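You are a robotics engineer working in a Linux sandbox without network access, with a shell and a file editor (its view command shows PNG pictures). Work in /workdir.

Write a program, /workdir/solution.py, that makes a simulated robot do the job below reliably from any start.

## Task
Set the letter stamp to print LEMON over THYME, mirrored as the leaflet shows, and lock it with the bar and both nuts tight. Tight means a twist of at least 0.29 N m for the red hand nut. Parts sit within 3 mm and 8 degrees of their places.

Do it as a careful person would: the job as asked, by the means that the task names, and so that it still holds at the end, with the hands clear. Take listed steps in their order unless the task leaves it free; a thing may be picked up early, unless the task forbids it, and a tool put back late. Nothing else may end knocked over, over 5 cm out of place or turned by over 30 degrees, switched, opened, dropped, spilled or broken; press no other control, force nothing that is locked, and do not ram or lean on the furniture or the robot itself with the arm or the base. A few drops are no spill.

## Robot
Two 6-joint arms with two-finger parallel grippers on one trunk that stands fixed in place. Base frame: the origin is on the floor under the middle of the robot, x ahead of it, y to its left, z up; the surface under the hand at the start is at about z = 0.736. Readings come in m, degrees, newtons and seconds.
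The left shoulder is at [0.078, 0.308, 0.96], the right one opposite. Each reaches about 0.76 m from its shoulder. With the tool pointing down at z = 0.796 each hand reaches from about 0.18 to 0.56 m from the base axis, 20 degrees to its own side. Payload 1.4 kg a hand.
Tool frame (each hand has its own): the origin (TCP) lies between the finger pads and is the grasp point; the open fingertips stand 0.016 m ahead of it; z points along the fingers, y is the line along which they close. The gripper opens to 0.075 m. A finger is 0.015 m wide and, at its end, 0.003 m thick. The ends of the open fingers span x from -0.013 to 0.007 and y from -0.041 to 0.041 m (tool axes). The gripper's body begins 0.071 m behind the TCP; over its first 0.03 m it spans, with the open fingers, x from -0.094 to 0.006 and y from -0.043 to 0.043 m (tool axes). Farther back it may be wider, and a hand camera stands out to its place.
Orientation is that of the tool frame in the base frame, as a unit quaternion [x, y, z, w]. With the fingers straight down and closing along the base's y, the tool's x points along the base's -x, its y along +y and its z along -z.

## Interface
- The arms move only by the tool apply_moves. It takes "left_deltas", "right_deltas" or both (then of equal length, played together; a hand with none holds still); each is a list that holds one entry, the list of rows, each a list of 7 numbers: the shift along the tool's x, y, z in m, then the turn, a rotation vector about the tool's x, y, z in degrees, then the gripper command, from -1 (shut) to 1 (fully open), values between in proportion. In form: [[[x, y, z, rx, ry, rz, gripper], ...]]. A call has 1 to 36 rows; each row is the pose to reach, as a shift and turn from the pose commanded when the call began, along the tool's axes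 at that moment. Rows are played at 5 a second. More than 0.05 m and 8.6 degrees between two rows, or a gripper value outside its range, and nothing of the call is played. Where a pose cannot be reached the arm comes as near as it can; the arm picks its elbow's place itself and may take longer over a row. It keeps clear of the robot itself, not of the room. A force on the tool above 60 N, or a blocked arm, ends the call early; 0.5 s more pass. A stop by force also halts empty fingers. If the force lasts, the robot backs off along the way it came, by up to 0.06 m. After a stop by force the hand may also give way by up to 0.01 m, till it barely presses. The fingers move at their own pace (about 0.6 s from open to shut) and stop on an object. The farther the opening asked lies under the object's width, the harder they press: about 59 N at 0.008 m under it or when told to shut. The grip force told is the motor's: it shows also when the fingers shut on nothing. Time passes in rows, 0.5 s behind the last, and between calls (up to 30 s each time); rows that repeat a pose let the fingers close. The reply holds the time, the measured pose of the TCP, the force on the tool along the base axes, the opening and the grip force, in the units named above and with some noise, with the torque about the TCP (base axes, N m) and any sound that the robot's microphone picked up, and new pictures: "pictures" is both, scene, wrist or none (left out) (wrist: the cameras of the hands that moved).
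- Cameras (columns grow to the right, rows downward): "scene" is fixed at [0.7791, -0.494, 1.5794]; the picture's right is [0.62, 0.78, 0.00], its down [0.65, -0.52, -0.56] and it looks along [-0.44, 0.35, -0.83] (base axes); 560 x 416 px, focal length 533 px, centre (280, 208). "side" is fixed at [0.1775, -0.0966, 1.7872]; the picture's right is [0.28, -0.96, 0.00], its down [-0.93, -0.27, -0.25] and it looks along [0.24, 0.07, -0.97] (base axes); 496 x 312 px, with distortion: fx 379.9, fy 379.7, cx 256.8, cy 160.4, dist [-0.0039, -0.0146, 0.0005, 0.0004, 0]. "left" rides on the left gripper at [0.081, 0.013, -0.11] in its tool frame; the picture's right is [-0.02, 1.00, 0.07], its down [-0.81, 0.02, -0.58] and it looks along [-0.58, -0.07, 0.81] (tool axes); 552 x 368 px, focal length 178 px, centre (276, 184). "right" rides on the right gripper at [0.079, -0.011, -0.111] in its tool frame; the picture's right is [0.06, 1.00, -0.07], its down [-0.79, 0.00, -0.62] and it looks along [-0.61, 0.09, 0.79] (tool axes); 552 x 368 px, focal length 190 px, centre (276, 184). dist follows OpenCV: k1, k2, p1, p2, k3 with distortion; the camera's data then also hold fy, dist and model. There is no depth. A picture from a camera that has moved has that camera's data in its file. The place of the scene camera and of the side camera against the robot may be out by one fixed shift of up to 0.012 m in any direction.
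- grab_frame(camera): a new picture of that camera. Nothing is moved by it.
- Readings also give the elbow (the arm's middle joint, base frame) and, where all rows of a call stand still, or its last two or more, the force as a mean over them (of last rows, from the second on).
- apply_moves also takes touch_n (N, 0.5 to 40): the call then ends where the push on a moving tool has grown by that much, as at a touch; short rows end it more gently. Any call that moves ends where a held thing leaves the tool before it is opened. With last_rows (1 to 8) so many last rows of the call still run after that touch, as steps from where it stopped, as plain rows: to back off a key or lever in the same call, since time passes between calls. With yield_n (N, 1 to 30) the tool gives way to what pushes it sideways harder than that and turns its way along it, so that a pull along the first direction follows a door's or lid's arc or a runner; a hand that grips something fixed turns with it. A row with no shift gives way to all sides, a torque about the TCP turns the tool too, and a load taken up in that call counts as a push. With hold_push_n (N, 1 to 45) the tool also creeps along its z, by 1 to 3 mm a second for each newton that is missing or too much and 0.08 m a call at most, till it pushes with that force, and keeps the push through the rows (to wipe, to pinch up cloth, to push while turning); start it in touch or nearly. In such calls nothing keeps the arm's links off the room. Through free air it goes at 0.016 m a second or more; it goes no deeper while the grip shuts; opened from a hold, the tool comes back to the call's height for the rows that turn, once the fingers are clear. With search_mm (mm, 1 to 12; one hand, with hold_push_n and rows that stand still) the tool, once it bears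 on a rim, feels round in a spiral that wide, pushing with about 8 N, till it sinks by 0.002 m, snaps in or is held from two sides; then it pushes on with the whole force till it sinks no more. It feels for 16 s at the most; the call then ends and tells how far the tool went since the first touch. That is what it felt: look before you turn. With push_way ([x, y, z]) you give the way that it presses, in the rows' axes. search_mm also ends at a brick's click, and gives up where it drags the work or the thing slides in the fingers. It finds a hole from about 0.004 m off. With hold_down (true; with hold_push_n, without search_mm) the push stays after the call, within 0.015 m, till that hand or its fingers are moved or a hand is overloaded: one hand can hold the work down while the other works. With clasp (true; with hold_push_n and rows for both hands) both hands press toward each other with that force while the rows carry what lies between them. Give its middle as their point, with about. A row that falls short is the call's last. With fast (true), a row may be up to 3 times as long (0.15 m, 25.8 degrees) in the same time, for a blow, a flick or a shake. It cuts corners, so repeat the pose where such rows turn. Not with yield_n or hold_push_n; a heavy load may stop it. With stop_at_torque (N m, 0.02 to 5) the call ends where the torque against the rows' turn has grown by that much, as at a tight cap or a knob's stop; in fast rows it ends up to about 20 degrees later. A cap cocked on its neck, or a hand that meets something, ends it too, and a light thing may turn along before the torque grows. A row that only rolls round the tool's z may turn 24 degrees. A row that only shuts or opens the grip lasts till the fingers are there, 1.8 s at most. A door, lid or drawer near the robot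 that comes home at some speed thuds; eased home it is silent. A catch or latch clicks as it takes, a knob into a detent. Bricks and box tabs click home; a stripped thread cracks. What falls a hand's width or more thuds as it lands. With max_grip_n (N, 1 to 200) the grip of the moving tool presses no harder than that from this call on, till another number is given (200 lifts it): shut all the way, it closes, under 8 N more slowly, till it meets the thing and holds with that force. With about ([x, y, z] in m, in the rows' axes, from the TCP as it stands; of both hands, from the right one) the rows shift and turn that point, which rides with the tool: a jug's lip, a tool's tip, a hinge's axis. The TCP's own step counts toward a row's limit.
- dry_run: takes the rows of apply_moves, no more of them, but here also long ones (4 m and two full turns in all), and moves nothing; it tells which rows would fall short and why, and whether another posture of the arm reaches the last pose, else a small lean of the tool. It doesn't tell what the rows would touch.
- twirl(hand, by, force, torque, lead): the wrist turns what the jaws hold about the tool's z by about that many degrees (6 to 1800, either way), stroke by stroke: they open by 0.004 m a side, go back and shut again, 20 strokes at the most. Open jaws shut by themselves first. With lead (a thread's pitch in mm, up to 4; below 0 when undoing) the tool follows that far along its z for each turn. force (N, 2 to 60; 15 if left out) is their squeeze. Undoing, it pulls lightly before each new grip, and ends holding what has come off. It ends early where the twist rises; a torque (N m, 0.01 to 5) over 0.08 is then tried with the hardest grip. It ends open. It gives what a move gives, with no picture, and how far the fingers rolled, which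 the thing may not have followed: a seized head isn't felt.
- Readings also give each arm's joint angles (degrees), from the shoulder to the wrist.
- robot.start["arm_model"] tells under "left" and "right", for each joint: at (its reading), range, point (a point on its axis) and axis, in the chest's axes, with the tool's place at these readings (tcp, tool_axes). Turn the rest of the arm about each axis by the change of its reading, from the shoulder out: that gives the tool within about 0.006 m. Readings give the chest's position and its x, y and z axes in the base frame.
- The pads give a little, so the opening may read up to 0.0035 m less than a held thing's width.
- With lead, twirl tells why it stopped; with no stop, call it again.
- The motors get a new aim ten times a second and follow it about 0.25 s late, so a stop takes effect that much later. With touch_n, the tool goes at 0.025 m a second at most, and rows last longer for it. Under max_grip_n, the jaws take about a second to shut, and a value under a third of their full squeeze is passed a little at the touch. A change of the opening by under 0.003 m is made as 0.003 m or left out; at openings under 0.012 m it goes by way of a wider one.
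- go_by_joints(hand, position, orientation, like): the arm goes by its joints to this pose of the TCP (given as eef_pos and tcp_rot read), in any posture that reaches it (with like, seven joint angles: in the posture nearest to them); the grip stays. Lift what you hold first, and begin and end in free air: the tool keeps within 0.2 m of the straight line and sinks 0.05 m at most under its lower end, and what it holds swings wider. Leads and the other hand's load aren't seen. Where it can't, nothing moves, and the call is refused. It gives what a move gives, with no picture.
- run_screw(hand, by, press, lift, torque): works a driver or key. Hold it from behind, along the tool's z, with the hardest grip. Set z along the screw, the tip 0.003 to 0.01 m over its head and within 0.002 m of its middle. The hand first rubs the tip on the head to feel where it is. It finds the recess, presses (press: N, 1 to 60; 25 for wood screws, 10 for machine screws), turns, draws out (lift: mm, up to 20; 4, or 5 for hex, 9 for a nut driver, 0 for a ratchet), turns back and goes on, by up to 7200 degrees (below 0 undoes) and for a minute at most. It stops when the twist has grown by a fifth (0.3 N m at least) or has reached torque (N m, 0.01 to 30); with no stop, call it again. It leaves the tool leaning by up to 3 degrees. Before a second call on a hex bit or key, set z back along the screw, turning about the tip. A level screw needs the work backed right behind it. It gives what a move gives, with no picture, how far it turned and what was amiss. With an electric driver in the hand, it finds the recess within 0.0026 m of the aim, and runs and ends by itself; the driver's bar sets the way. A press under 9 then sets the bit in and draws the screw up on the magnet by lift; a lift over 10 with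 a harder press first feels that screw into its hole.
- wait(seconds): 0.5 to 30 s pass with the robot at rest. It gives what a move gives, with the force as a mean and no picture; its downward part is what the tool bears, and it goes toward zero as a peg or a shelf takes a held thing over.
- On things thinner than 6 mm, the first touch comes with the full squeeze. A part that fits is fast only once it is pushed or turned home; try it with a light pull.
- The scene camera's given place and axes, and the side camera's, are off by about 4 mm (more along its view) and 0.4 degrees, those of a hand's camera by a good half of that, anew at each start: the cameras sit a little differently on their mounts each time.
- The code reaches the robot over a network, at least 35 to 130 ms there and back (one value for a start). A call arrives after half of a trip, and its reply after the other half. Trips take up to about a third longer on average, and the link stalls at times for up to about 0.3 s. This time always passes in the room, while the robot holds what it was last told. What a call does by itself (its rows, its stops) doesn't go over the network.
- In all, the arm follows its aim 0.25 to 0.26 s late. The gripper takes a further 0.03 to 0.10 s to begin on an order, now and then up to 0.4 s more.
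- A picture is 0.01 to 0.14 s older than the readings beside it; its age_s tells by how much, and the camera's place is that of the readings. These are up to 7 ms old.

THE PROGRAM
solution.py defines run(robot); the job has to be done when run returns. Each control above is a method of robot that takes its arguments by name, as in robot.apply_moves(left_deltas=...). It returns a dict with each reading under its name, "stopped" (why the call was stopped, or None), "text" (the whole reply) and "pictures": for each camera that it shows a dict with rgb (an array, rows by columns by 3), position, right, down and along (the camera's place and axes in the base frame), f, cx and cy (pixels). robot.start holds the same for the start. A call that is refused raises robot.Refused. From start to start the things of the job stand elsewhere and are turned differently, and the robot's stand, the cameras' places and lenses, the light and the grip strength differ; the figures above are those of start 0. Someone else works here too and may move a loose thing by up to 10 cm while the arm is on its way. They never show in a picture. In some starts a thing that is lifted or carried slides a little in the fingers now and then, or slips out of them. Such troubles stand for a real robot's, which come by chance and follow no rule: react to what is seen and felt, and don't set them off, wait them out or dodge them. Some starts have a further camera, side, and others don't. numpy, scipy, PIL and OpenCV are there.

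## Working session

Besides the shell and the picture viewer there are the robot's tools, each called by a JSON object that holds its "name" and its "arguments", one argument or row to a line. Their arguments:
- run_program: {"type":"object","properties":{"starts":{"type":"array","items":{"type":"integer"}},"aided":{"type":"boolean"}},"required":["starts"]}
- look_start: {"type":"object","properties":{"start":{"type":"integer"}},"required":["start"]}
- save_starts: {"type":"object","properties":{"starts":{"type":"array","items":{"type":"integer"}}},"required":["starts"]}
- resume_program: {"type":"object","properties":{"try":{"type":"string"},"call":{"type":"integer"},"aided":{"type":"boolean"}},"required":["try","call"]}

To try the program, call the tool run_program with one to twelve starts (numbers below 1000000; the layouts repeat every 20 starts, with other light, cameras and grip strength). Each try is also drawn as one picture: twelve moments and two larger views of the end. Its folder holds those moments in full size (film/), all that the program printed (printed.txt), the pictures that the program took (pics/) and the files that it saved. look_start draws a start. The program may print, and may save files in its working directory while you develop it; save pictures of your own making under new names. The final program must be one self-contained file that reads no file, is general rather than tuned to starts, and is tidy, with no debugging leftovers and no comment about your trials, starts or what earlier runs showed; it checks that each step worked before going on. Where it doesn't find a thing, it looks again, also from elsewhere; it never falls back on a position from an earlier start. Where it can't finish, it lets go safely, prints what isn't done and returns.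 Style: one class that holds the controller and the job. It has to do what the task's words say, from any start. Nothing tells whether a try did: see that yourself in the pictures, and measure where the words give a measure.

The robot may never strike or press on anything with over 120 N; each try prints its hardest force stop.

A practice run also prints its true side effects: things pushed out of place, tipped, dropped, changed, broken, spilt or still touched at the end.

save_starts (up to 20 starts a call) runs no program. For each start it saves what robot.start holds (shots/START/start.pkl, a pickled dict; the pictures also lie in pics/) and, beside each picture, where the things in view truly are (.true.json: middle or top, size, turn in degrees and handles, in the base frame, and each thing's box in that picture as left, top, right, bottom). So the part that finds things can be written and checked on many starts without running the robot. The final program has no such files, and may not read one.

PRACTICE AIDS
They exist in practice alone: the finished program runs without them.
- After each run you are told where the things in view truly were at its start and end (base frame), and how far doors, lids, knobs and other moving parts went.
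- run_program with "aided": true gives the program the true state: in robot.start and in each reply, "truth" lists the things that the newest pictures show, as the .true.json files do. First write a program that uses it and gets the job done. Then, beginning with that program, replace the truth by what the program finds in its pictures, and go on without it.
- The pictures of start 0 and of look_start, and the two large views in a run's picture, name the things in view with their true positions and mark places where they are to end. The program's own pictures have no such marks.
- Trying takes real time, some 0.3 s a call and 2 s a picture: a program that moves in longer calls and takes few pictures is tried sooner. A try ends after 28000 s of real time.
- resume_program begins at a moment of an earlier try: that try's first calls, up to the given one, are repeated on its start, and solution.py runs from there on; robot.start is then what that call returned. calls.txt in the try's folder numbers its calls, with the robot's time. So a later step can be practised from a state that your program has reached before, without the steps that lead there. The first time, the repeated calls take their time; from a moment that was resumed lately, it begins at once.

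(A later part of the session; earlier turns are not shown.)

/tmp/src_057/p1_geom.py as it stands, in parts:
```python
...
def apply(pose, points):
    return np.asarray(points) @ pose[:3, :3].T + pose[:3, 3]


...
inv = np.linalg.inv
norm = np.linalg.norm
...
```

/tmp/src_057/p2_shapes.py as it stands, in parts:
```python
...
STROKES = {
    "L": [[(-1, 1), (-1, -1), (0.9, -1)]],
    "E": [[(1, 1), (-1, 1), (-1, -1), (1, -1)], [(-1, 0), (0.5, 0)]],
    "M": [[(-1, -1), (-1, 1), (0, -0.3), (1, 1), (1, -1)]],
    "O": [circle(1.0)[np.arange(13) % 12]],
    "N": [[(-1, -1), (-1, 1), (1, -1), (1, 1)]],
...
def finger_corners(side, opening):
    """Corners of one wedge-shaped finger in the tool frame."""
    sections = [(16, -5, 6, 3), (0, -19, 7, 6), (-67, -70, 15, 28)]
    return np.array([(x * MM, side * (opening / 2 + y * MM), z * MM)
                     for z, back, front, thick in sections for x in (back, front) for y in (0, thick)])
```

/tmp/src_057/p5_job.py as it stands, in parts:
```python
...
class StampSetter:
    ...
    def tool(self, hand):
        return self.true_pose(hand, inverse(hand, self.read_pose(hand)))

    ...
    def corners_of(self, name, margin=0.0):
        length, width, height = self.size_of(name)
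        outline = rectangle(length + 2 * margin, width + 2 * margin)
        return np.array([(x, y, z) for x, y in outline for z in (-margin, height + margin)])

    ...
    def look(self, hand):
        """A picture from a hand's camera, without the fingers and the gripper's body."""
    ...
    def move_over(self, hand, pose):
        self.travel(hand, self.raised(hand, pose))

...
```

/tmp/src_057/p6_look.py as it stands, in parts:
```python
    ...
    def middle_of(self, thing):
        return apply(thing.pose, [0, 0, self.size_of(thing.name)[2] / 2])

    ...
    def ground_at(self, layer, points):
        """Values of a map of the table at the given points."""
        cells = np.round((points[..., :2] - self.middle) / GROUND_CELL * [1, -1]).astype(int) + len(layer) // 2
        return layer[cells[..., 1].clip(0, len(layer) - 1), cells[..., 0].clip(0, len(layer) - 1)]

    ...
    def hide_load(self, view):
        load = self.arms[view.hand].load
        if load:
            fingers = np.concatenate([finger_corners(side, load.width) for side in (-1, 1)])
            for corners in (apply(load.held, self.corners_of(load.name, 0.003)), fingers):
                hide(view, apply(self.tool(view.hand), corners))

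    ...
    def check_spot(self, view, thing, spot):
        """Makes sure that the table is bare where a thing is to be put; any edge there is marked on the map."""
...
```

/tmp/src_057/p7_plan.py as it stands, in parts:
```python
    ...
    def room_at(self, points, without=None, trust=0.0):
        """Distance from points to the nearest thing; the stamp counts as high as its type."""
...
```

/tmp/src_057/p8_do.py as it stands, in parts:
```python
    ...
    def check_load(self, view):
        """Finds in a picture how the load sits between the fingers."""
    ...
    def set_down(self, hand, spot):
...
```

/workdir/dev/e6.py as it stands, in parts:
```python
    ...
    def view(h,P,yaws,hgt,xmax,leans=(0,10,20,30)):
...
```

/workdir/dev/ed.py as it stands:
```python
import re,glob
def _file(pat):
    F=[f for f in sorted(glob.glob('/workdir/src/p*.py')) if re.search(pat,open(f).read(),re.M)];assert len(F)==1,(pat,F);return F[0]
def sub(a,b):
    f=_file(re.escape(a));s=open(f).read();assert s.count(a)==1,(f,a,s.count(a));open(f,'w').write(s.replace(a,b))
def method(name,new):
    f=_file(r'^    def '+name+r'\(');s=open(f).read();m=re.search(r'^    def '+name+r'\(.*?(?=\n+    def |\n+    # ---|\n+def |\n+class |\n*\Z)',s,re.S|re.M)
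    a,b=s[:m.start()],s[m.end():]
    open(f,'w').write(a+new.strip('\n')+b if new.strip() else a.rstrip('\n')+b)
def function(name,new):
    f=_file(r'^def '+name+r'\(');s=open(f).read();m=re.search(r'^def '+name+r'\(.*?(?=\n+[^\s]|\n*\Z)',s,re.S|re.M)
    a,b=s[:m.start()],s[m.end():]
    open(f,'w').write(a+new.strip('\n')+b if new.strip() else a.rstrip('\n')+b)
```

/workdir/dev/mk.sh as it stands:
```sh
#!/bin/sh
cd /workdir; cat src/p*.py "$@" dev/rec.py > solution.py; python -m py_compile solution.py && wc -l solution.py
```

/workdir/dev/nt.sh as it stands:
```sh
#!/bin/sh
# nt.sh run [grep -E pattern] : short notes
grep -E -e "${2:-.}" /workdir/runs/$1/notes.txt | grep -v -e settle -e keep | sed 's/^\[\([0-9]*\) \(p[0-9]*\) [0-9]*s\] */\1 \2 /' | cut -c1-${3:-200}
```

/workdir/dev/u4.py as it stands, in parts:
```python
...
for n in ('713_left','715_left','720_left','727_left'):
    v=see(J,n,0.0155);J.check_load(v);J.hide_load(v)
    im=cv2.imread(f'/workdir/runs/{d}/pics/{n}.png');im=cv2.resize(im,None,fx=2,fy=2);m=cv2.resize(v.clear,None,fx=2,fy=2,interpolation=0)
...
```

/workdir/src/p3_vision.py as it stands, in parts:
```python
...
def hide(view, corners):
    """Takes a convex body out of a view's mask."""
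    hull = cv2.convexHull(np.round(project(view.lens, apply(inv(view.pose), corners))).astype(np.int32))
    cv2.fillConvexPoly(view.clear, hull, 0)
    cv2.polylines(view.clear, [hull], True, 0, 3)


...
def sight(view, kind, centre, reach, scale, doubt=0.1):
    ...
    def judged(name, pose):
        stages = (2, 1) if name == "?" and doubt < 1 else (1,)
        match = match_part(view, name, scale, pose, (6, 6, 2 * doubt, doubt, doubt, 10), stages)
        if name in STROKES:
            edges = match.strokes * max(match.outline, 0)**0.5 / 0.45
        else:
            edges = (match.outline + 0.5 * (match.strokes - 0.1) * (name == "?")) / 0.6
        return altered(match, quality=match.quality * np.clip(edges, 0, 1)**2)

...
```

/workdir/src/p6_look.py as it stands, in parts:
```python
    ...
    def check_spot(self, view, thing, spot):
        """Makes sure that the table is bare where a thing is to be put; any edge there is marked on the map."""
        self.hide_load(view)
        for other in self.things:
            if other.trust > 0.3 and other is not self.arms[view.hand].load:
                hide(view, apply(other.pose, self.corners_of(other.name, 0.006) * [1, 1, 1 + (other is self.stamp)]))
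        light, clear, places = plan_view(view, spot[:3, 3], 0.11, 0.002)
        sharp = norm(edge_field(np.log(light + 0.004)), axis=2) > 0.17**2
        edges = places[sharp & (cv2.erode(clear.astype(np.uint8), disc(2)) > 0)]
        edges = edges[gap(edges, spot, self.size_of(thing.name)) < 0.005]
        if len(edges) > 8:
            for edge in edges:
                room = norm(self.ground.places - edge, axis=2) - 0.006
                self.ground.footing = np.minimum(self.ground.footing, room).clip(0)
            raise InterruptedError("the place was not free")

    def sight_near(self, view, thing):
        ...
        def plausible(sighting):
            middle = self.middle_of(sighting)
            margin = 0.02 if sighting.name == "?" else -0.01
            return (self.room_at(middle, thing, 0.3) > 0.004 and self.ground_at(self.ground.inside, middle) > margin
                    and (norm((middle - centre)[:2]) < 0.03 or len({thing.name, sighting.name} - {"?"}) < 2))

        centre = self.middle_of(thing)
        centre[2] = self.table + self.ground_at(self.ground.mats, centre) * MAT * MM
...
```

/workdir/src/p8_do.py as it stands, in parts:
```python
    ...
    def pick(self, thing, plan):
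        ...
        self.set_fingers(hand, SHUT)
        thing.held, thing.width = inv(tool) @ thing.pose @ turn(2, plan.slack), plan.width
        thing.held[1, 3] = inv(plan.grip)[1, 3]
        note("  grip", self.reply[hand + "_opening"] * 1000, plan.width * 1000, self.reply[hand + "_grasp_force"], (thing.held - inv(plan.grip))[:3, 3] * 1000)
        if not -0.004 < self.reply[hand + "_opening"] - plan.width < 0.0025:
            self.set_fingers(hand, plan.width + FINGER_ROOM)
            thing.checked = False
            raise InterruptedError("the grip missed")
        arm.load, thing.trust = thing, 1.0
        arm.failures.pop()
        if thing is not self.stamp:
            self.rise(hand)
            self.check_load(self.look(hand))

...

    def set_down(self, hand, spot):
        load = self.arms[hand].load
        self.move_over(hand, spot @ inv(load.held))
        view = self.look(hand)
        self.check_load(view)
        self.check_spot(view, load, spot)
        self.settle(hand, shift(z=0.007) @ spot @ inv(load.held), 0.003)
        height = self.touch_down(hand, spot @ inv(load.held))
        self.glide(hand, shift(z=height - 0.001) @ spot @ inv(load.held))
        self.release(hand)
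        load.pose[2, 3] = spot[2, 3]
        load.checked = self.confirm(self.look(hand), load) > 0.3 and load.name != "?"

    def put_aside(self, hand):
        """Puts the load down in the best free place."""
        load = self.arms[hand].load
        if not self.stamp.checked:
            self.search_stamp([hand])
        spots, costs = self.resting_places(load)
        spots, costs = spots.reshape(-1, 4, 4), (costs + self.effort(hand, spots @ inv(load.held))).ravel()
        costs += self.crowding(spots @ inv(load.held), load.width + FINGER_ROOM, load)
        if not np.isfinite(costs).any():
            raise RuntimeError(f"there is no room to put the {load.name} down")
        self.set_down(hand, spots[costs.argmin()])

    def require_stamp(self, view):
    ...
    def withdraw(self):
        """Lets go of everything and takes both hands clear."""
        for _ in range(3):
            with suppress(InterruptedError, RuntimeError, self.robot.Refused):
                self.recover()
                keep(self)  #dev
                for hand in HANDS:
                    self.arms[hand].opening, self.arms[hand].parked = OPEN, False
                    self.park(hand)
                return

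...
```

```bash
cd /workdir; python - <<'E'
exec(open('dev/ed.py').read())
sub('''        if name in STROKES:
            edges = match.strokes * max(match.outline, 0)**0.5 / 0.45
        else:
            edges = (match.outline + 0.5 * (match.strokes - 0.1) * (name == "?")) / 0.6
''','''        outline = max(match.outline + (name == "?") * min(0.5 * match.strokes - 0.05, 0.05), 0)
        edges = match.strokes * outline**0.5 / 0.45 if name in STROKES else outline / 0.6
''')
sub('''                    and (norm((middle - centre)[:2]) < 0.03 or len({thing.name, sighting.name} - {"?"}) < 2))
''','''                    and middle[0] < max(self.limits[0], centre[0] + 0.03) + 0.1 * (sighting.name != "?")
                    and (norm((middle - centre)[:2]) < 0.03 or len({thing.name, sighting.name} - {"?"}) < 2))
''')
method('hide_load','''    def hide_load(self, view, stretch=1.0):
        load = self.arms[view.hand].load
        if load:
            fingers = np.concatenate([finger_corners(side, load.width) for side in (-1, 1)])
            for corners in (apply(load.held, self.corners_of(load.name, 0.003) * [stretch, 1, 1]), fingers):
                hide(view, apply(self.tool(view.hand), corners))
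''')
sub('''any edge there is marked on the map."""
        self.hide_load(view)
''','''any edge there is marked on the map."""
        self.hide_load(view, 1.4)
''')
E
sh dev/mk.sh >/dev/null; (python dev/u9.py 0 > /tmp/u0.txt &  python dev/u9.py 1 > /tmp/u1.txt; wait); cat /tmp/u0.txt /tmp/u1.txt | sort -n | cut -c1-110; python dev/u6.py | tail -8
```

```text
337_right 2.7s vis  
341_left 3.2s vis TRUE q0.66 o0.72 st0.68 de0.97 ti[ 0.15 -0.33] [-0. -0. 10.] ax 83 roll 90 
348_right 5.0s vis TRUE q0.57 o0.61 st0.51 de0.84 ti[ 0.24 -0.59] [-2. -3.  6.] ax 82 roll -0 
354_left 3.2s vis  
362_left 3.6s vis TRUE q0.64 o0.76 st0.65 de0.90 ti[ 0.16 -0.41] [ 2.  1. 10.] ax 82 roll 90 
384_right 3.7s vis  
386_right 5.0s   FALSE q0.55 o0.49 st0.37 de0.50 ti[ 0.26 -0.3 ] [ 255. -106.   10.] ax -96 roll 90
390_left 4.9s   FALSE q0.54 o0.53 st0.04 de0.37 ti[ 0.15 -0.11] [266.  69.  10.] ax -100 roll 90
480_right 5.0s vis TRUE q0.57 o0.62 st0.47 de0.82 ti[ 0.24 -0.59] [-2. -3.  6.] ax 82 roll -0 
487_left 2.1s vis  
489_left 4.0s vis TRUE q0.60 o0.73 st0.65 de0.91 ti[ 0.15 -0.41] [ 3.  2. 10.] ax 85 roll 90 
491_left 3.8s vis TRUE q0.59 o0.71 st0.69 de0.91 ti[ 0.16 -0.41] [ 2.  2. 10.] ax 86 roll 90 
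510_left 2.8s vis  
604_right 3.6s vis TRUE q0.72 o0.61 st0.68 de0.97 ti[ 0.25 -0.54] [-2. -3. 10.] ax 81 roll 90 
609_left 2.7s vis  
619_left 3.2s vis TRUE q0.68 o0.64 st0.67 de0.96 ti[ 0.15 -0.34] [-3.  1. 10.] ax 82 roll 90 
628_left 3.8s vis TRUE q0.62 o0.73 st0.66 de0.89 ti[ 0.16 -0.41] [ 2.  1. 10.] ax 85 roll 90 
669_left 3.2s vis  
  load 0.67 [-0.01, 0.32, -0.0, 0.02, -0.0, 0.14] 0.0 0.62
36 713_left free 0.07421327206108497
  load 0.7 [-0.0, 0.16, 0.03, 0.0, -0.04, -0.09] 0.0 0.6
36 715_left free 0.07354737163739389
  load 0.67 [-0.03, 0.1, -0.01, -0.01, 0.03, 0.02] 0.0 0.61
36 720_left free 0.07191180427487731
  load 0.65 [-0.03, -0.01, -0.01, -0.01, 0.03, 0.06] 0.0 0.56
36 727_left free 0.06619110308866982
```

```bash
cd /workdir; python - <<'E'
exec(open('dev/ed.py').read())
sub('''            middle = self.middle_of(sighting)
            margin = 0.02 if sighting.name == "?" else -0.01
            return (self.room_at(middle, thing, 0.3) > 0.004 and self.ground_at(self.ground.inside, middle) > margin
                    and middle[0] < max(self.limits[0], centre[0] + 0.03) + 0.1 * (sighting.name != "?")
                    and (norm((middle - centre)[:2]) < 0.03 or len({thing.name, sighting.name} - {"?"}) < 2))
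''','''            middle, unread = self.middle_of(sighting), sighting.name == "?"
            on_table = self.ground_at(self.ground.inside, middle) > (0.02 if unread else -0.01)
            may_have_strayed = middle[0] < self.limits[0] if unread else thing.name in (sighting.name, "?")
            return (on_table and self.room_at(middle, thing, 0.3) > 0.004
                    and (norm((middle - centre)[:2]) < 0.03 or may_have_strayed))
''')
sub('''        arm.load, thing.trust = thing, 1.0
''','''        arm.load, thing.trust, thing.origin, thing.tries = thing, 1.0, thing.pose, 0
''')
sub('''    def set_down(self, hand, spot):
        load = self.arms[hand].load
        self.move_over(hand, spot @ inv(load.held))
        view = self.look(hand)
        self.check_load(view)
        self.check_spot(view, load, spot)
''','''    def set_down(self, hand, spot):
        """Puts the load down on a spot or, when that has failed three times, back where it was taken from."""
        load = self.arms[hand].load
        load.tries += 1
        spot = load.origin if load.tries > 3 else spot
        self.move_over(hand, spot @ inv(load.held))
        view = self.look(hand)
        self.check_load(view)
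        if spot is not load.origin:
            self.check_spot(view, load, spot)
''')
sub('''        if not np.isfinite(costs).any():
            raise RuntimeError(f"there is no room to put the {load.name} down")
        self.set_down(hand, spots[costs.argmin()])
''','''        self.set_down(hand, spots[costs.argmin()] if np.isfinite(costs).any() else load.origin)
''')
sub('''        """Lets go of everything and takes both hands clear."""
        for _ in range(3):''','''        """Lets go of everything and takes both hands clear."""
        for _ in range(5):''')
E
sh dev/mk.sh; cat dev/mk.sh; grep -n "def restore" -A14 dev/lib0.py; grep -n "def keep" -A14 dev/lib0.py
```

```text
2351 solution.py
#!/bin/sh
cd /workdir; cat src/p*.py "$@" dev/rec.py > solution.py; python -m py_compile solution.py && wc -l solution.py
```

{"name": "run_program", "arguments": {
  "starts": [510,511,503,512,513,514,515,516,517,518,519,531]
}}

```text
start 510: the program ran to its end; ended at 1623 s after 936 calls; force stops 0; side effects: none; picture: runs/059_start510/film.png
truly, at the start (base frame, m): letter stamp block middle [0.463, -0.113, 0.766], turned -171.0 degrees; letter l block middle [0.298, -0.069, 0.758], turned -124.0 degrees; letter e block middle [0.338, -0.262, 0.758], turned -7.0 degrees; letter m block middle [0.297, -0.191, 0.758], turned 76.0 degrees; letter o block middle [0.502, -0.019, 0.758], turned 86.0 degrees; letter n block middle [0.281, 0.099, 0.758], turned -37.0 degrees; letter t block middle [0.282, 0.151, 0.758], turned -94.0 degrees; letter h block middle [0.551, 0.001, 0.758], turned -55.0 degrees; letter y block middle [0.402, -0.021, 0.758], turned -175.0 degrees; letter m block middle [0.546, 0.122, 0.758], turned -121.0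 degrees; letter e block middle [0.286, -0.135, 0.758], turned -174.0 degrees; brass lock bar middle [0.322, 0.064, 0.746], turned -96.0 degrees; red hand nut middle [0.454, 0.048, 0.749], turned 124.0 degrees; red hand nut middle [0.451, -0.389, 0.749], turned 24.0 degrees; letter a block middle [0.406, 0.185, 0.762], turned -92.0 degrees; long type mat middle [0.44, 0.212, 0.744], turned -87.0 degrees
truly, at the end (base frame, m): letter stamp block middle [0.417, -0.065, 0.766], turned 111.0 degrees; letter l block middle [0.444, -0.089, 0.782], turned -69.0 degrees; letter e block middle [0.438, -0.074, 0.782], turned -69.0 degrees; letter m block middle [0.432, -0.059, 0.782], turned -69.0 degrees; letter o block middle [0.427, -0.044, 0.782], turned 111.0 degrees; letter n block middle [0.421, -0.029, 0.782], turned 110.0 degrees; letter t block middle [0.413, -0.101, 0.782], turned -69.0 degrees; letter h block middle [0.407, -0.086, 0.782], turned -69.0 degrees; letter y block middle [0.401, -0.07, 0.782], turned -69.0 degrees; letter m block middle [0.396, -0.056, 0.782], turned -70.0 degrees; letter e block middle [0.39, -0.041, 0.782], turned -70.0 degrees; brass lock bar middle [0.417, -0.065, 0.777], turned 111.0 degrees; red hand nut middle [0.392, 0.001, 0.788], turned 102.0 degrees; red hand nut middle [0.442, -0.13, 0.788], turned 167.0 degrees; letter a block middle [0.406, 0.185, 0.762], turned -92.0 degrees; letter r block middle [0.473, 0.239, 0.762], turned -85.0 degrees

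start 511: the program ran to its end; ended at 1352 s after 782 calls; force stops 0; side effects: none; picture: runs/059_start511/film.png
truly, at the start (base frame, m): letter stamp block middle [0.462, -0.186, 0.767], turned 139.0 degrees; letter l block middle [0.343, -0.402, 0.759], turned -63.0 degrees; letter e block middle [0.474, -0.553, 0.759], turned 70.0 degrees; letter m block middle [0.618, -0.069, 0.759], turned 156.0 degrees; letter o block middle [0.555, 0.161, 0.763], turned -127.0 degrees; letter n block middle [0.316, 0.176, 0.759], turned 18.0 degrees; letter t block middle [0.525, 0.011, 0.763], turned -120.0 degrees; letter h block middle [0.334, -0.229, 0.759], turned -170.0 degrees; letter y block middle [0.577, -0.114, 0.759], turned 26.0 degrees; letter m block middle [0.702, -0.313, 0.759], turned 93.0 degrees; letter e block middle [0.631, 0.183, 0.759], turned 168.0 degrees; brass lock bar middle [0.323, -0.117, 0.747], turned -87.0 degrees; red hand nut middle [0.366, 0.038, 0.749], turned -56.0 degrees; red hand nut middle [0.585, -0.271, 0.749], turned -151.0 degrees; letter a block middle [0.466, 0.076, 0.763], turned -99.0 degrees; short type mat middle [0.477, -0.375, 0.745], turned -93.0 degrees
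truly, at the end (base frame, m): letter stamp block middle [0.412, -0.117, 0.767], turned 117.0 degrees; letter l block middle [0.441, -0.138, 0.782], turned -63.0 degrees; letter e block middle [0.434, -0.124, 0.782], turned -63.0 degrees; letter m block middle [0.831, -0.363, 0.75], turned -175.0 degrees; letter o block middle [0.42, -0.096, 0.782], turned 117.0 degrees; letter n block middle [0.413, -0.082, 0.782], turned -63.0 degrees; letter t block middle [0.413, -0.152, 0.782], turned -63.0 degrees; letter h block middle [0.405, -0.139, 0.782], turned -63.0 degrees; letter y block middle [0.399, -0.124, 0.782], turned -63.0 degrees; letter m block middle [0.427, -0.11, 0.782], turned -63.0 degrees; letter e block middle [0.631, 0.183, 0.759], turned 168.0 degrees; brass lock bar middle [0.323, -0.117, 0.747], turned -87.0 degrees; red hand nut middle [0.366, 0.038, 0.749], turned -56.0 degrees; red hand nut middle [0.585, -0.271, 0.749], turned -151.0 degrees; short type mat middle [0.477, -0.375, 0.745], turned -93.0 degrees; letter a block middle [0.465, 0.078, 0.763], turned -99.0 degrees
Not done, as no M was found: M, E, bar, nut, nut

start 503: the program ran to its end; ended at 1432 s after 918 calls; force stops 0; side effects: none; picture: runs/059_start503/film.png
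truly, at the start (base frame, m): letter stamp block middle [0.527, -0.191, 0.756], turned -171.0 degrees; letter l block middle [0.352, 0.088, 0.748], turned 137.0 degrees; letter e block middle [0.413, -0.288, 0.748], turned -35.0 degrees; letter m block middle [0.358, -0.432, 0.748], turned 26.0 degrees; letter o block middle [0.415, 0.087, 0.75], turned 91.0 degrees; letter n block middle [0.509, -0.02, 0.748], turned 70.0 degrees; letter t block middle [0.364, 0.178, 0.748], turned -14.0 degrees; letter h block middle [0.654, -0.128, 0.748], turned 113.0 degrees; letter y block middle [0.421, -0.078, 0.748], turned 179.0 degrees; letter m block middle [0.699, -0.344, 0.748], turned 153.0 degrees; letter e block middle [0.526, -0.062, 0.748], turned 39.0 degrees; brass lock bar middle [0.369, -0.078, 0.736], turned -85.0 degrees; red hand nut middle [0.696, 0.133, 0.738], turned 168.0 degrees; red hand nut middle [0.316, -0.054, 0.738], turned 106.0 degrees; letter a block middle [0.468, 0.101, 0.752], turned -91.0 degrees; long type mat middle [0.501, 0.129, 0.734], turned -86.0 degrees
truly, at the end (base frame, m): letter stamp block middle [0.396, -0.107, 0.756], turned -92.0 degrees; letter l block middle [0.38, -0.074, 0.773], turned 88.0 degrees; letter e block middle [0.38, -0.089, 0.772], turned 88.0 degrees; letter m block middle [0.379, -0.106, 0.772], turned 88.0 degrees; letter o block middle [0.379, -0.123, 0.772], turned 87.0 degrees; letter n block middle [0.381, -0.14, 0.77], turned 88.0 degrees; letter t block middle [0.415, -0.075, 0.772], turned 88.0 degrees; letter h block middle [0.414, -0.091, 0.772], turned -92.0 degrees; letter y block middle [0.413, -0.108, 0.772], turned 87.0 degrees; letter m block middle [0.413, -0.124, 0.772], turned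 88.0 degrees; letter e block middle [0.416, -0.14, 0.774], turned 88.0 degrees; brass lock bar middle [0.397, -0.107, 0.777], turned -83.0 degrees; red hand nut middle [0.414, -0.03, 0.776], turned 106.0 degrees; red hand nut middle [0.416, -0.053, 0.776], turned -130.0 degrees; short type mat middle [0.536, -0.345, 0.734], turned -86.0 degrees; letter a block middle [0.468, 0.101, 0.752], turned -91.0 degrees
Not done, as no nut was found: nut, nut

start 512: the program ran to its end; ended at 1798 s after 996 calls; force stops 0; side effects: none; picture: runs/059_start512/film.png
truly, at the start (base frame, m): letter stamp block middle [0.522, 0.033, 0.766], turned 89.0 degrees; letter l block middle [0.673, -0.286, 0.757], turned -25.0 degrees; letter e block middle [0.455, 0.234, 0.761], turned 90.0 degrees; letter m block middle [0.323, 0.094, 0.757], turned -145.0 degrees; letter o block middle [0.527, -0.265, 0.761], turned 66.0 degrees; letter n block middle [0.447, 0.406, 0.761], turned 67.0 degrees; letter t block middle [0.428, -0.196, 0.757], turned -113.0 degrees; letter h block middle [0.673, -0.105, 0.757], turned 173.0 degrees; letter y block middle [0.669, 0.076, 0.757], turned -170.0 degrees; letter m block middle [0.316, 0.319, 0.757], turned 106.0 degrees; letter e block middle [0.445, 0.129, 0.757], turned 120.0 degrees; brass lock bar middle [0.385, -0.016, 0.745], turned -111.0 degrees; red hand nut middle [0.355, 0.226, 0.747], turned -162.0 degrees; red hand nut middle [0.673, 0.012, 0.747], turned -75.0 degrees; letter a block middle [0.474, 0.3, 0.761], turned -88.0 degrees; short type mat middle [0.559, -0.178, 0.743], turned -84.0 degrees
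truly, at the end (base frame, m): letter stamp block middle [0.417, 0.055, 0.766], turned 58.0 degrees; letter l block middle [0.421, 0.092, 0.782], turned 57.0 degrees; letter e block middle [0.414, 0.017, 0.782], turned 58.0 degrees; letter m block middle [0.403, 0.064, 0.782], turned 57.0 degrees; letter o block middle [0.394, 0.05, 0.782], turned 57.0 degrees; letter n block middle [0.385, 0.036, 0.782], turned -122.0 degrees; letter t block middle [0.45, 0.073, 0.782], turned 57.0 degrees; letter h block middle [0.441, 0.059, 0.782], turned 57.0 degrees; letter y block middle [0.432, 0.046, 0.782], turned 58.0 degrees; letter m block middle [0.423, 0.032, 0.782], turned 58.0 degrees; letter e block middle [0.412, 0.078, 0.782], turned 57.0 degrees; brass lock bar middle [0.418, 0.054, 0.777], turned -123.0 degrees; red hand nut middle [0.456, 0.116, 0.788], turned 41.0 degrees; red hand nut middle [0.378, -0.007, 0.788], turned -73.0 degrees; letter a block middle [0.474, 0.3, 0.761], turned -88.0 degrees; long type mat middle [0.505, 0.329, 0.743], turned -83.0 degrees

start 513: the program ran to its end; ended at 1302 s after 771 calls; force stops 0; side effects: none; picture: runs/059_start513/film.png
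truly, at the start (base frame, m): letter stamp block middle [0.522, 0.056, 0.762], turned 85.0 degrees; letter l block middle [0.666, 0.403, 0.754], turned 26.0 degrees; letter e block middle [0.404, -0.15, 0.754], turned 20.0 degrees; letter m block middle [0.605, -0.007, 0.754], turned -166.0 degrees; letter o block middle [0.355, 0.064, 0.754], turned -43.0 degrees; letter n block middle [0.433, 0.053, 0.754], turned 86.0 degrees; letter t block middle [0.404, -0.089, 0.754], turned 132.0 degrees; letter h block middle [0.661, 0.303, 0.754], turned 113.0 degrees; letter y block middle [0.668, -0.115, 0.754], turned 149.0 degrees; letter m block middle [0.359, -0.059, 0.754], turned -82.0 degrees; letter e block middle [0.366, 0.344, 0.754], turned -39.0 degrees; brass lock bar middle [0.408, 0.105, 0.741], turned -87.0 degrees; red hand nut middle [0.638, 0.136, 0.743], turned -77.0 degrees; red hand nut middle [0.338, 0.018, 0.743], turned 20.0 degrees; short type mat middle [0.556, -0.173, 0.738], turned -88.0 degrees; letter a block middle [0.501, 0.275, 0.758], turned -93.0 degrees
truly, at the end (base frame, m): letter stamp block middle [0.508, 0.06, 0.762], turned 70.0 degrees; letter l block middle [0.514, 0.021, 0.779], turned -110.0 degrees; letter e block middle [0.504, 0.099, 0.779], turned -110.0 degrees; letter m block middle [0.526, 0.053, 0.779], turned -110.0 degrees; letter o block middle [0.532, 0.07, 0.779], turned 70.0 degrees; letter n block middle [0.538, 0.087, 0.779], turned 70.0 degrees; letter t block middle [0.479, 0.033, 0.779], turned -111.0 degrees; letter h block middle [0.486, 0.05, 0.779], turned -110.0 degrees; letter y block middle [0.492, 0.066, 0.779], turned -111.0 degrees; letter m block middle [0.498, 0.083, 0.779], turned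 -110.0 degrees; letter e block middle [0.519, 0.037, 0.779], turned -110.0 degrees; brass lock bar middle [0.408, 0.105, 0.741], turned -88.0 degrees; red hand nut middle [0.638, 0.136, 0.743], turned -77.0 degrees; red hand nut middle [0.338, 0.018, 0.743], turned 20.0 degrees; letter a block middle [0.501, 0.275, 0.758], turned -93.0 degrees; long type mat middle [0.535, 0.302, 0.738], turned -88.0 degrees
Not done, as no bar was found: bar, nut, nut

start 514: the program ran to its end; ended at 2004 s after 1087 calls; force stops 0; side effects: none; picture: runs/059_start514/film.png
truly, at the start (base frame, m): letter stamp block middle [0.549, -0.13, 0.759], turned -162.0 degrees; letter l block middle [0.657, 0.258, 0.742], turned 30.0 degrees; letter e block middle [0.397, -0.046, 0.751], turned -103.0 degrees; letter m block middle [0.332, -0.02, 0.751], turned 55.0 degrees; letter o block middle [0.503, 0.027, 0.751], turned -62.0 degrees; letter n block middle [0.361, -0.255, 0.751], turned 147.0 degrees; letter t block middle [0.444, 0.191, 0.751], turned 85.0 degrees; letter h block middle [0.37, 0.148, 0.751], turned 18.0 degrees; letter y block middle [0.428, 0.001, 0.751], turned 90.0 degrees; letter m block middle [0.381, -0.349, 0.751], turned 100.0 degrees; letter e block middle [0.447, -0.268, 0.751], turned 86.0 degrees; brass lock bar middle [0.428, -0.162, 0.739], turned -77.0 degrees; red hand nut middle [0.433, 0.054, 0.742], turned 138.0 degrees; red hand nut middle [0.377, -0.172, 0.742], turned -95.0 degrees; short type mat middle [0.558, -0.346, 0.738], turned -87.0 degrees; letter a block middle [0.535, 0.146, 0.755], turned -92.0 degrees
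truly, at the end (base frame, m): letter stamp block middle [0.418, -0.081, 0.759], turned 108.0 degrees; letter l block middle [0.444, -0.106, 0.774], turned -72.0 degrees; letter e block middle [0.438, -0.091, 0.774], turned -72.0 degrees; letter m block middle [0.433, -0.076, 0.774], turned -72.0 degrees; letter o block middle [0.429, -0.062, 0.774], turned 107.0 degrees; letter n block middle [0.424, -0.046, 0.774], turned 108.0 degrees; letter t block middle [0.413, -0.116, 0.774], turned -72.0 degrees; letter h block middle [0.408, -0.101, 0.774], turned -72.0 degrees; letter y block middle [0.403, -0.086, 0.774], turned -72.0 degrees; letter m block middle [0.398, -0.071, 0.774], turned -72.0 degrees; letter e block middle [0.393, -0.057, 0.774], turned -72.0 degrees; brass lock bar middle [0.418, -0.081, 0.77], turned 108.0 degrees; red hand nut middle [0.44, -0.146, 0.779], turned -85.0 degrees; red hand nut middle [0.397, -0.017, 0.779], turned -61.0 degrees; short type mat middle [0.558, -0.346, 0.738], turned -87.0 degrees; letter a block middle [0.535, 0.146, 0.755], turned -92.0 degrees

start 515: the program ran to its end; ended at 1584 s after 903 calls; force stops 0; side effects: none; picture: runs/059_start515/film.png
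truly, at the start (base frame, m): letter stamp block middle [0.489, -0.044, 0.761], turned 114.0 degrees; letter l block middle [0.399, 0.25, 0.753], turned 168.0 degrees; letter e block middle [0.609, -0.032, 0.753], turned 38.0 degrees; letter m block middle [0.607, -0.186, 0.753], turned -142.0 degrees; letter o block middle [0.553, 0.286, 0.757], turned -105.0 degrees; letter n block middle [0.416, -0.219, 0.753], turned 123.0 degrees; letter t block middle [0.516, 0.233, 0.757], turned 118.0 degrees; letter h block middle [0.397, 0.161, 0.753], turned -153.0 degrees; letter y block middle [0.404, -0.126, 0.753], turned -158.0 degrees; letter m block middle [0.342, -0.11, 0.753], turned -150.0 degrees; letter e block middle [0.361, 0.121, 0.753], turned 11.0 degrees; brass lock bar middle [0.396, 0.05, 0.741], turned -101.0 degrees; red hand nut middle [0.448, 0.258, 0.744], turned 48.0 degrees; red hand nut middle [0.323, -0.385, 0.744], turned 178.0 degrees; short type mat middle [0.516, -0.285, 0.74], turned -95.0 degrees; letter a block middle [0.54, 0.194, 0.757], turned -110.0 degrees
truly, at the end (base frame, m): letter stamp block middle [0.415, 0.017, 0.761], turned 55.0 degrees; letter l block middle [0.419, 0.052, 0.776], turned 55.0 degrees; letter e block middle [0.41, 0.039, 0.776], turned 55.0 degrees; letter m block middle [0.402, 0.026, 0.776], turned 55.0 degrees; letter o block middle [0.392, 0.013, 0.776], turned -124.0 degrees; letter n block middle [0.384, 0.0, 0.776], turned -125.0 degrees; letter t block middle [0.446, 0.033, 0.776], turned 55.0 degrees; letter h block middle [0.437, 0.021, 0.776], turned 56.0 degrees; letter y block middle [0.428, 0.008, 0.776], turned 55.0 degrees; letter m block middle [0.419, -0.005, 0.776], turned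 55.0 degrees; letter e block middle [0.41, -0.018, 0.776], turned 55.0 degrees; brass lock bar middle [0.415, 0.017, 0.772], turned -125.0 degrees; red hand nut middle [0.453, 0.073, 0.782], turned -133.0 degrees; red hand nut middle [0.376, -0.039, 0.782], turned 174.0 degrees; short type mat middle [0.516, -0.285, 0.74], turned -95.0 degrees; letter a block middle [0.54, 0.194, 0.757], turned -110.0 degrees

start 516: the program ran to its end; ended at 1895 s after 1029 calls; force stops 0; side effects: none; picture: runs/059_start516/film.png
truly, at the start (base frame, m): letter stamp block middle [0.461, -0.078, 0.756], turned -1.0 degrees; letter l block middle [0.588, -0.143, 0.748], turned 48.0 degrees; letter e block middle [0.307, -0.372, 0.748], turned 129.0 degrees; letter m block middle [0.596, 0.014, 0.748], turned -140.0 degrees; letter o block middle [0.495, 0.229, 0.752], turned -30.0 degrees; letter n block middle [0.595, 0.086, 0.748], turned -94.0 degrees; letter t block middle [0.307, -0.09, 0.748], turned -149.0 degrees; letter h block middle [0.421, -0.192, 0.748], turned 56.0 degrees; letter y block middle [0.267, -0.288, 0.748], turned -139.0 degrees; letter m block middle [0.653, 0.203, 0.748], turned 13.0 degrees; letter e block middle [0.515, -0.151, 0.748], turned -145.0 degrees; brass lock bar middle [0.337, -0.134, 0.736], turned -88.0 degrees; red hand nut middle [0.364, 0.003, 0.739], turned -83.0 degrees; red hand nut middle [0.413, -0.52, 0.739], turned 171.0 degrees; letter a block middle [0.44, 0.137, 0.752], turned -93.0 degrees; long type mat middle [0.474, 0.164, 0.734], turned -88.0 degrees
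truly, at the end (base frame, m): letter stamp block middle [0.354, -0.128, 0.756], turned -77.0 degrees; letter l block middle [0.377, -0.156, 0.772], turned -76.0 degrees; letter e block middle [0.33, -0.101, 0.772], turned -77.0 degrees; letter m block middle [0.37, -0.125, 0.772], turned -76.0 degrees; letter o block middle [0.366, -0.109, 0.772], turned -77.0 degrees; letter n block middle [0.363, -0.093, 0.772], turned -77.0 degrees; letter t block middle [0.345, -0.164, 0.772], turned -77.0 degrees; letter h block middle [0.341, -0.148, 0.772], turned -77.0 degrees; letter y block middle [0.337, -0.132, 0.772], turned -77.0 degrees; letter m block middle [0.334, -0.117, 0.772], turned -77.0 degrees; letter e block middle [0.373, -0.14, 0.772], turned -76.0 degrees; brass lock bar middle [0.353, -0.128, 0.767], turned 103.0 degrees; red hand nut middle [0.37, -0.196, 0.777], turned -175.0 degrees; red hand nut middle [0.338, -0.06, 0.777], turned -147.0 degrees; short type mat middle [0.461, -0.358, 0.734], turned -93.0 degrees; letter a block middle [0.44, 0.137, 0.752], turned -93.0 degrees

start 517: the program ran to its end; ended at 1840 s after 1011 calls; force stops 0; side effects: none; picture: runs/059_start517/film.png
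truly, at the start (base frame, m): letter stamp block middle [0.647, -0.188, 0.775], turned -64.0 degrees; letter l block middle [0.528, -0.13, 0.767], turned -138.0 degrees; letter e block middle [0.435, -0.451, 0.767], turned 17.0 degrees; letter m block middle [0.455, -0.14, 0.767], turned -65.0 degrees; letter o block middle [0.554, -0.165, 0.767], turned -152.0 degrees; letter n block middle [0.524, -0.279, 0.767], turned 160.0 degrees; letter t block middle [0.472, 0.04, 0.767], turned -39.0 degrees; letter h block middle [0.57, 0.057, 0.771], turned 44.0 degrees; letter y block middle [0.556, -0.33, 0.767], turned -69.0 degrees; letter m block middle [0.476, -0.101, 0.767], turned -131.0 degrees; letter e block middle [0.49, -0.03, 0.767], turned -145.0 degrees; brass lock bar middle [0.503, -0.248, 0.754], turned -91.0 degrees; red hand nut middle [0.744, -0.217, 0.756], turned 73.0 degrees; red hand nut middle [0.47, -0.397, 0.756], turned -107.0 degrees; letter a block middle [0.598, 0.027, 0.771], turned -91.0 degrees; long type mat middle [0.631, 0.055, 0.752], turned -85.0 degrees
truly, at the end (base frame, m): letter stamp block middle [0.457, -0.005, 0.775], turned -96.0 degrees; letter l block middle [0.443, 0.031, 0.791], turned 84.0 degrees; letter e block middle [0.471, -0.04, 0.791], turned 84.0 degrees; letter m block middle [0.473, -0.024, 0.791], turned 84.0 degrees; letter o block middle [0.438, -0.02, 0.791], turned -96.0 degrees; letter n block middle [0.436, -0.037, 0.791], turned -96.0 degrees; letter t block middle [0.478, 0.027, 0.791], turned 84.0 degrees; letter h block middle [0.476, 0.01, 0.791], turned -96.0 degrees; letter y block middle [0.475, -0.007, 0.791], turned 84.0 degrees; letter m block middle [0.44, -0.003, 0.791], turned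 84.0 degrees; letter e block middle [0.441, 0.014, 0.791], turned 84.0 degrees; brass lock bar middle [0.457, -0.004, 0.787], turned -96.0 degrees; red hand nut middle [0.449, -0.079, 0.798], turned 44.0 degrees; red hand nut middle [0.465, 0.069, 0.798], turned 163.0 degrees; short type mat middle [0.627, -0.439, 0.752], turned -92.0 degrees

start 518: the program ran to its end; ended at 1817 s after 1065 calls; force stops 0; side effects: none; picture: runs/059_start518/film.png
truly, at the start (base frame, m): letter stamp block middle [0.496, -0.051, 0.756], turned -79.0 degrees; letter l block middle [0.488, 0.337, 0.748], turned 114.0 degrees; letter e block middle [0.393, -0.044, 0.748], turned -168.0 degrees; letter m block middle [0.317, 0.118, 0.748], turned -37.0 degrees; letter o block middle [0.337, -0.044, 0.748], turned -84.0 degrees; letter n block middle [0.594, -0.228, 0.748], turned -139.0 degrees; letter t block middle [0.393, -0.095, 0.748], turned 94.0 degrees; letter h block middle [0.469, -0.179, 0.748], turned -17.0 degrees; letter y block middle [0.641, -0.282, 0.748], turned -165.0 degrees; letter m block middle [0.593, 0.122, 0.748], turned -173.0 degrees; letter e block middle [0.386, 0.01, 0.748], turned -93.0 degrees; brass lock bar middle [0.341, -0.161, 0.736], turned -84.0 degrees; red hand nut middle [0.586, -0.056, 0.739], turned 63.0 degrees; red hand nut middle [0.317, -0.327, 0.739], turned 83.0 degrees; letter a block middle [0.439, 0.147, 0.752], turned -91.0 degrees; long type mat middle [0.472, 0.175, 0.735], turned -85.0 degrees
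truly, at the end (base frame, m): letter stamp block middle [0.42, -0.061, 0.756], turned -101.0 degrees; letter l block middle [0.411, -0.028, 0.771], turned 79.0 degrees; letter e block middle [0.429, -0.095, 0.771], turned 78.0 degrees; letter m block middle [0.404, -0.059, 0.771], turned 79.0 degrees; letter o block middle [0.401, -0.074, 0.771], turned 78.0 degrees; letter n block middle [0.398, -0.089, 0.771], turned -101.0 degrees; letter t block middle [0.441, -0.035, 0.771], turned 79.0 degrees; letter h block middle [0.438, -0.05, 0.771], turned -101.0 degrees; letter y block middle [0.435, -0.065, 0.771], turned 79.0 degrees; letter m block middle [0.432, -0.08, 0.771], turned 76.0 degrees; letter e block middle [0.407, -0.044, 0.771], turned 79.0 degrees; brass lock bar middle [0.42, -0.062, 0.766], turned 79.0 degrees; red hand nut middle [0.433, 0.005, 0.776], turned -99.0 degrees; red hand nut middle [0.406, -0.128, 0.776], turned -148.0 degrees; short type mat middle [0.51, -0.298, 0.735], turned -85.0 degrees; letter a block middle [0.439, 0.147, 0.752], turned -91.0 degrees

start 519: the program ran to its end; ended at 1615 s after 911 calls; force stops 0; side effects: none; picture: runs/059_start519/film.png
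truly, at the start (base frame, m): letter stamp block middle [0.42, -0.045, 0.758], turned -110.0 degrees; letter l block middle [0.244, 0.255, 0.75], turned -135.0 degrees; letter e block middle [0.582, 0.084, 0.75], turned 8.0 degrees; letter m block middle [0.548, -0.177, 0.754], turned -18.0 degrees; letter o block middle [0.505, 0.141, 0.754], turned 177.0 degrees; letter n block middle [0.321, 0.064, 0.75], turned 33.0 degrees; letter t block middle [0.617, 0.181, 0.75], turned 86.0 degrees; letter h block middle [0.422, -0.187, 0.754], turned 19.0 degrees; letter y block middle [0.369, 0.136, 0.754], turned 31.0 degrees; letter m block middle [0.319, -0.256, 0.75], turned -167.0 degrees; letter e block middle [0.549, -0.046, 0.75], turned -46.0 degrees; brass lock bar middle [0.294, -0.075, 0.738], turned -97.0 degrees; red hand nut middle [0.514, 0.386, 0.74], turned -161.0 degrees; red hand nut middle [0.484, -0.41, 0.74], turned 134.0 degrees; letter a block middle [0.401, 0.18, 0.754], turned -87.0 degrees; long type mat middle [0.432, 0.21, 0.736], turned -82.0 degrees
truly, at the end (base frame, m): letter stamp block middle [0.414, -0.054, 0.758], turned -120.0 degrees; letter l block middle [0.415, -0.018, 0.773], turned 60.0 degrees; letter e block middle [0.407, -0.033, 0.773], turned 60.0 degrees; letter m block middle [0.42, -0.076, 0.773], turned 61.0 degrees; letter o block middle [0.391, -0.06, 0.773], turned 59.0 degrees; letter n block middle [0.383, -0.074, 0.773], turned -119.0 degrees; letter t block middle [0.444, -0.035, 0.773], turned 61.0 degrees; letter h block middle [0.436, -0.049, 0.773], turned 60.0 degrees; letter y block middle [0.428, -0.063, 0.773], turned 61.0 degrees; letter m block middle [0.399, -0.046, 0.773], turned 60.0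 degrees; letter e block middle [0.412, -0.09, 0.773], turned 60.0 degrees; brass lock bar middle [0.413, -0.054, 0.769], turned -119.0 degrees; red hand nut middle [0.379, -0.115, 0.779], turned -24.0 degrees; red hand nut middle [0.448, 0.006, 0.779], turned 22.0 degrees; letter a block middle [0.401, 0.18, 0.754], turned -87.0 degrees; letter r block middle [0.463, 0.24, 0.754], turned -80.0 degrees

start 531: the program ran to its end; ended at 1778 s after 1008 calls; force stops 0; side effects: none; picture: runs/059_start531/film.png
truly, at the start (base frame, m): letter stamp block middle [0.462, -0.186, 0.767], turned 139.0 degrees; letter l block middle [0.343, -0.402, 0.759], turned -63.0 degrees; letter e block middle [0.474, -0.553, 0.759], turned 70.0 degrees; letter m block middle [0.618, -0.069, 0.759], turned 156.0 degrees; letter o block middle [0.555, 0.161, 0.763], turned -127.0 degrees; letter n block middle [0.316, 0.176, 0.759], turned 18.0 degrees; letter t block middle [0.525, 0.011, 0.763], turned -120.0 degrees; letter h block middle [0.334, -0.229, 0.759], turned -170.0 degrees; letter y block middle [0.577, -0.114, 0.759], turned 26.0 degrees; letter m block middle [0.702, -0.313, 0.759], turned 93.0 degrees; letter e block middle [0.631, 0.183, 0.759], turned 168.0 degrees; brass lock bar middle [0.323, -0.117, 0.747], turned -87.0 degrees; red hand nut middle [0.366, 0.038, 0.749], turned -56.0 degrees; red hand nut middle [0.585, -0.271, 0.749], turned -151.0 degrees; short type mat middle [0.477, -0.375, 0.745], turned -93.0 degrees; letter a block middle [0.466, 0.076, 0.763], turned -99.0 degrees
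truly, at the end (base frame, m): letter stamp block middle [0.406, -0.108, 0.767], turned 102.0 degrees; letter l block middle [0.428, -0.134, 0.782], turned -78.0 degrees; letter e block middle [0.384, -0.08, 0.782], turned -78.0 degrees; letter m block middle [0.421, -0.104, 0.782], turned -79.0 degrees; letter o block middle [0.418, -0.089, 0.782], turned 102.0 degrees; letter n block middle [0.415, -0.074, 0.782], turned -78.0 degrees; letter t block middle [0.396, -0.141, 0.782], turned -78.0 degrees; letter h block middle [0.393, -0.127, 0.782], turned -78.0 degrees; letter y block middle [0.39, -0.11, 0.782], turned -78.0 degrees; letter m block middle [0.386, -0.095, 0.782], turned -79.0 degrees; letter e block middle [0.425, -0.12, 0.782], turned -78.0 degrees; brass lock bar middle [0.405, -0.108, 0.777], turned -78.0 degrees; red hand nut middle [0.419, -0.174, 0.787], turned -117.0 degrees; red hand nut middle [0.392, -0.041, 0.787], turned 154.0 degrees; short type mat middle [0.477, -0.375, 0.745], turned -93.0 degrees; letter a block middle [0.466, 0.076, 0.763], turned -99.0 degrees
```

```bash
cd /workdir; cat dev/sb.sh dev/nr.sh; sh dev/sb.sh $(ls runs | grep ^059) | cut -c1-220
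```

```text
#!/bin/sh
# setbacks only
for r in "$@"; do echo "== $r: $(sh /workdir/dev/nt.sh $r 'SETB|DROP|GAVE|Error|FITTED .(bar|nut)|TIGHT' 70 | sed 's/ p[0-9]* / /; s/SETBACK //; s/FITTED \[\([a-z]*\).*/+\1/; s/\(TIGHT [0-9.]*\).*/\1/; s/was not in its/not in/' | tr '\n' ';')"; done
#!/bin/sh
# nr.sh run from to [exclude regex] [width]: notes between two calls
sh /workdir/dev/nt.sh $1 . ${5:-170} | awk -v a=$2 -v b=$3 '$1>=a && $1<=b' | grep -v -E "${4:-zzzz}"
== 059_start503: 555 the load slipped out;555 DROPPED stamp;630 +bar;680 a part not in seat;680 DROPPED nut;708 the grip missed;792 a part not in seat;792 DROPPED nut;916 GAVE UP no nut was found;
== 059_start510: 597 +bar;633 a part not in place;675 +nut;781 TIGHT 0.44;827 +nut;930 TIGHT 0.47;
== 059_start511: 780 GAVE UP no M was found;
== 059_start512: 645 +bar;687 +nut;800 TIGHT 0.42;871 +nut;989 TIGHT 0.46;
== 059_start513: 101 the place was not free;178 the hand was hindered;196 the place was not free;216 a part not in place;769 GAVE UP no bar was found;
== 059_start514: 710 +bar;758 +nut;877 TIGHT 0.42;897 the hand was hindered;964 +nut;1080 TIGHT 0.45;
== 059_start515: 582 +bar;624 +nut;730 TIGHT 0.44;791 +nut;896 TIGHT 0.42;
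== 059_start516: 686 +bar;731 +nut;857 TIGHT 0.45;897 +nut;1023 TIGHT 0.42;
== 059_start517: 264 a part not in place;636 +bar;728 +nut;830 TIGHT 0.42;898 +nut;1004 TIGHT 0.47;
== 059_start518: 561 +bar;631 +nut;755 TIGHT 0.43;935 +nut;1058 TIGHT 0.42;
== 059_start519: 540 +bar;603 +nut;714 TIGHT 0.5;785 +nut;904 TIGHT 0.43;
== 059_start531: 661 +bar;731 +nut;843 TIGHT 0.49;887 +nut;1002 TIGHT 0.42;
```

```bash
cd /workdir; grep -n -v "settle\|touch" runs/059_start513/notes.txt | grep -n "things\|calib\|bar\|GAVE\|errors" | cut -c1-700 | head -40
```

```text
3:3:[65 p34 69s] calib 18 735.76 105.31
4:4:[65 p34 69s] calib 97 735.64 105.49
5:5:[65 p34 69s] calib 94 735.66 105.48
7:7:[65 p34 69s] things stamp:4.56 M:1.85 T:1.59 bar:1.55 nut:1.32 A:1.15 nut:1.08 O:1.05 L:1.01 N:0.97 M:0.95 E:0.83 E:0.72 H:0.63 Y:0.63 R:0.39 ?:0.03 Y:0.01 ?:0.00 ?:0.00 ?:0.00 ?:0.00 ?:0.00 ?:0.00 ?:0.00 ?:0.00 ?:0.00 ?:0.00 ?:0.00 ?:0.00 ?:0.00 ?:0.00 ?:0.00 ?:0.00 ?:0.00 ?:0.00 ?:0.00 ?:0.00 ?:0.00 ?:0.00 ?:0.00 ?:0.00 ?:0.00 ?:0.00 ?:0.00 ?:0.00 46
8:8:[65 p34 69s] errors [0.21 0.24 -0.35 0.43 0.76 1.4 0.52 -1.4 -0.65 0.38 1.3 -2.3 0.08 -0.19 0.21 0.14] [-0.64 2 -3.5 3.7 0.08 -0.62 -0.21 -2.2 -0.68 0.09 0.63 -0.62 -3.9 -0.1 0.1 -0.02]
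9:9:[65 p34 69s] berth 20.06 work [13.7] [0.44 0.05] -110 from [0.52 0.05] -95.34 left 45 [bar N] 36
10:10:[68 p35 106s]   near bar 0.02 []
11:11:[68 p35 106s]   near bar 0.14 []
12:12:[70 p36 108s]   near bar 0.02 []
13:13:[70 p36 108s]   near bar 0.14 []
288:421:[705 p203 1211s]   near bar 0.02 []
289:422:[705 p203 1211s]   near bar 0.14 []
290:423:[707 p204 1213s]   near bar 0.02 []
291:424:[707 p204 1213s]   near bar 0.14 []
292:425:[767 p233 1294s]   near bar 0.02 []
293:426:[767 p233 1294s]   near bar 0.14 []
294:427:[769 p234 1297s]   near bar 0.02 []
295:428:[769 p234 1297s]   near bar 0.14 []
296:429:[769 p234 1297s] GAVE UP no bar was found
```

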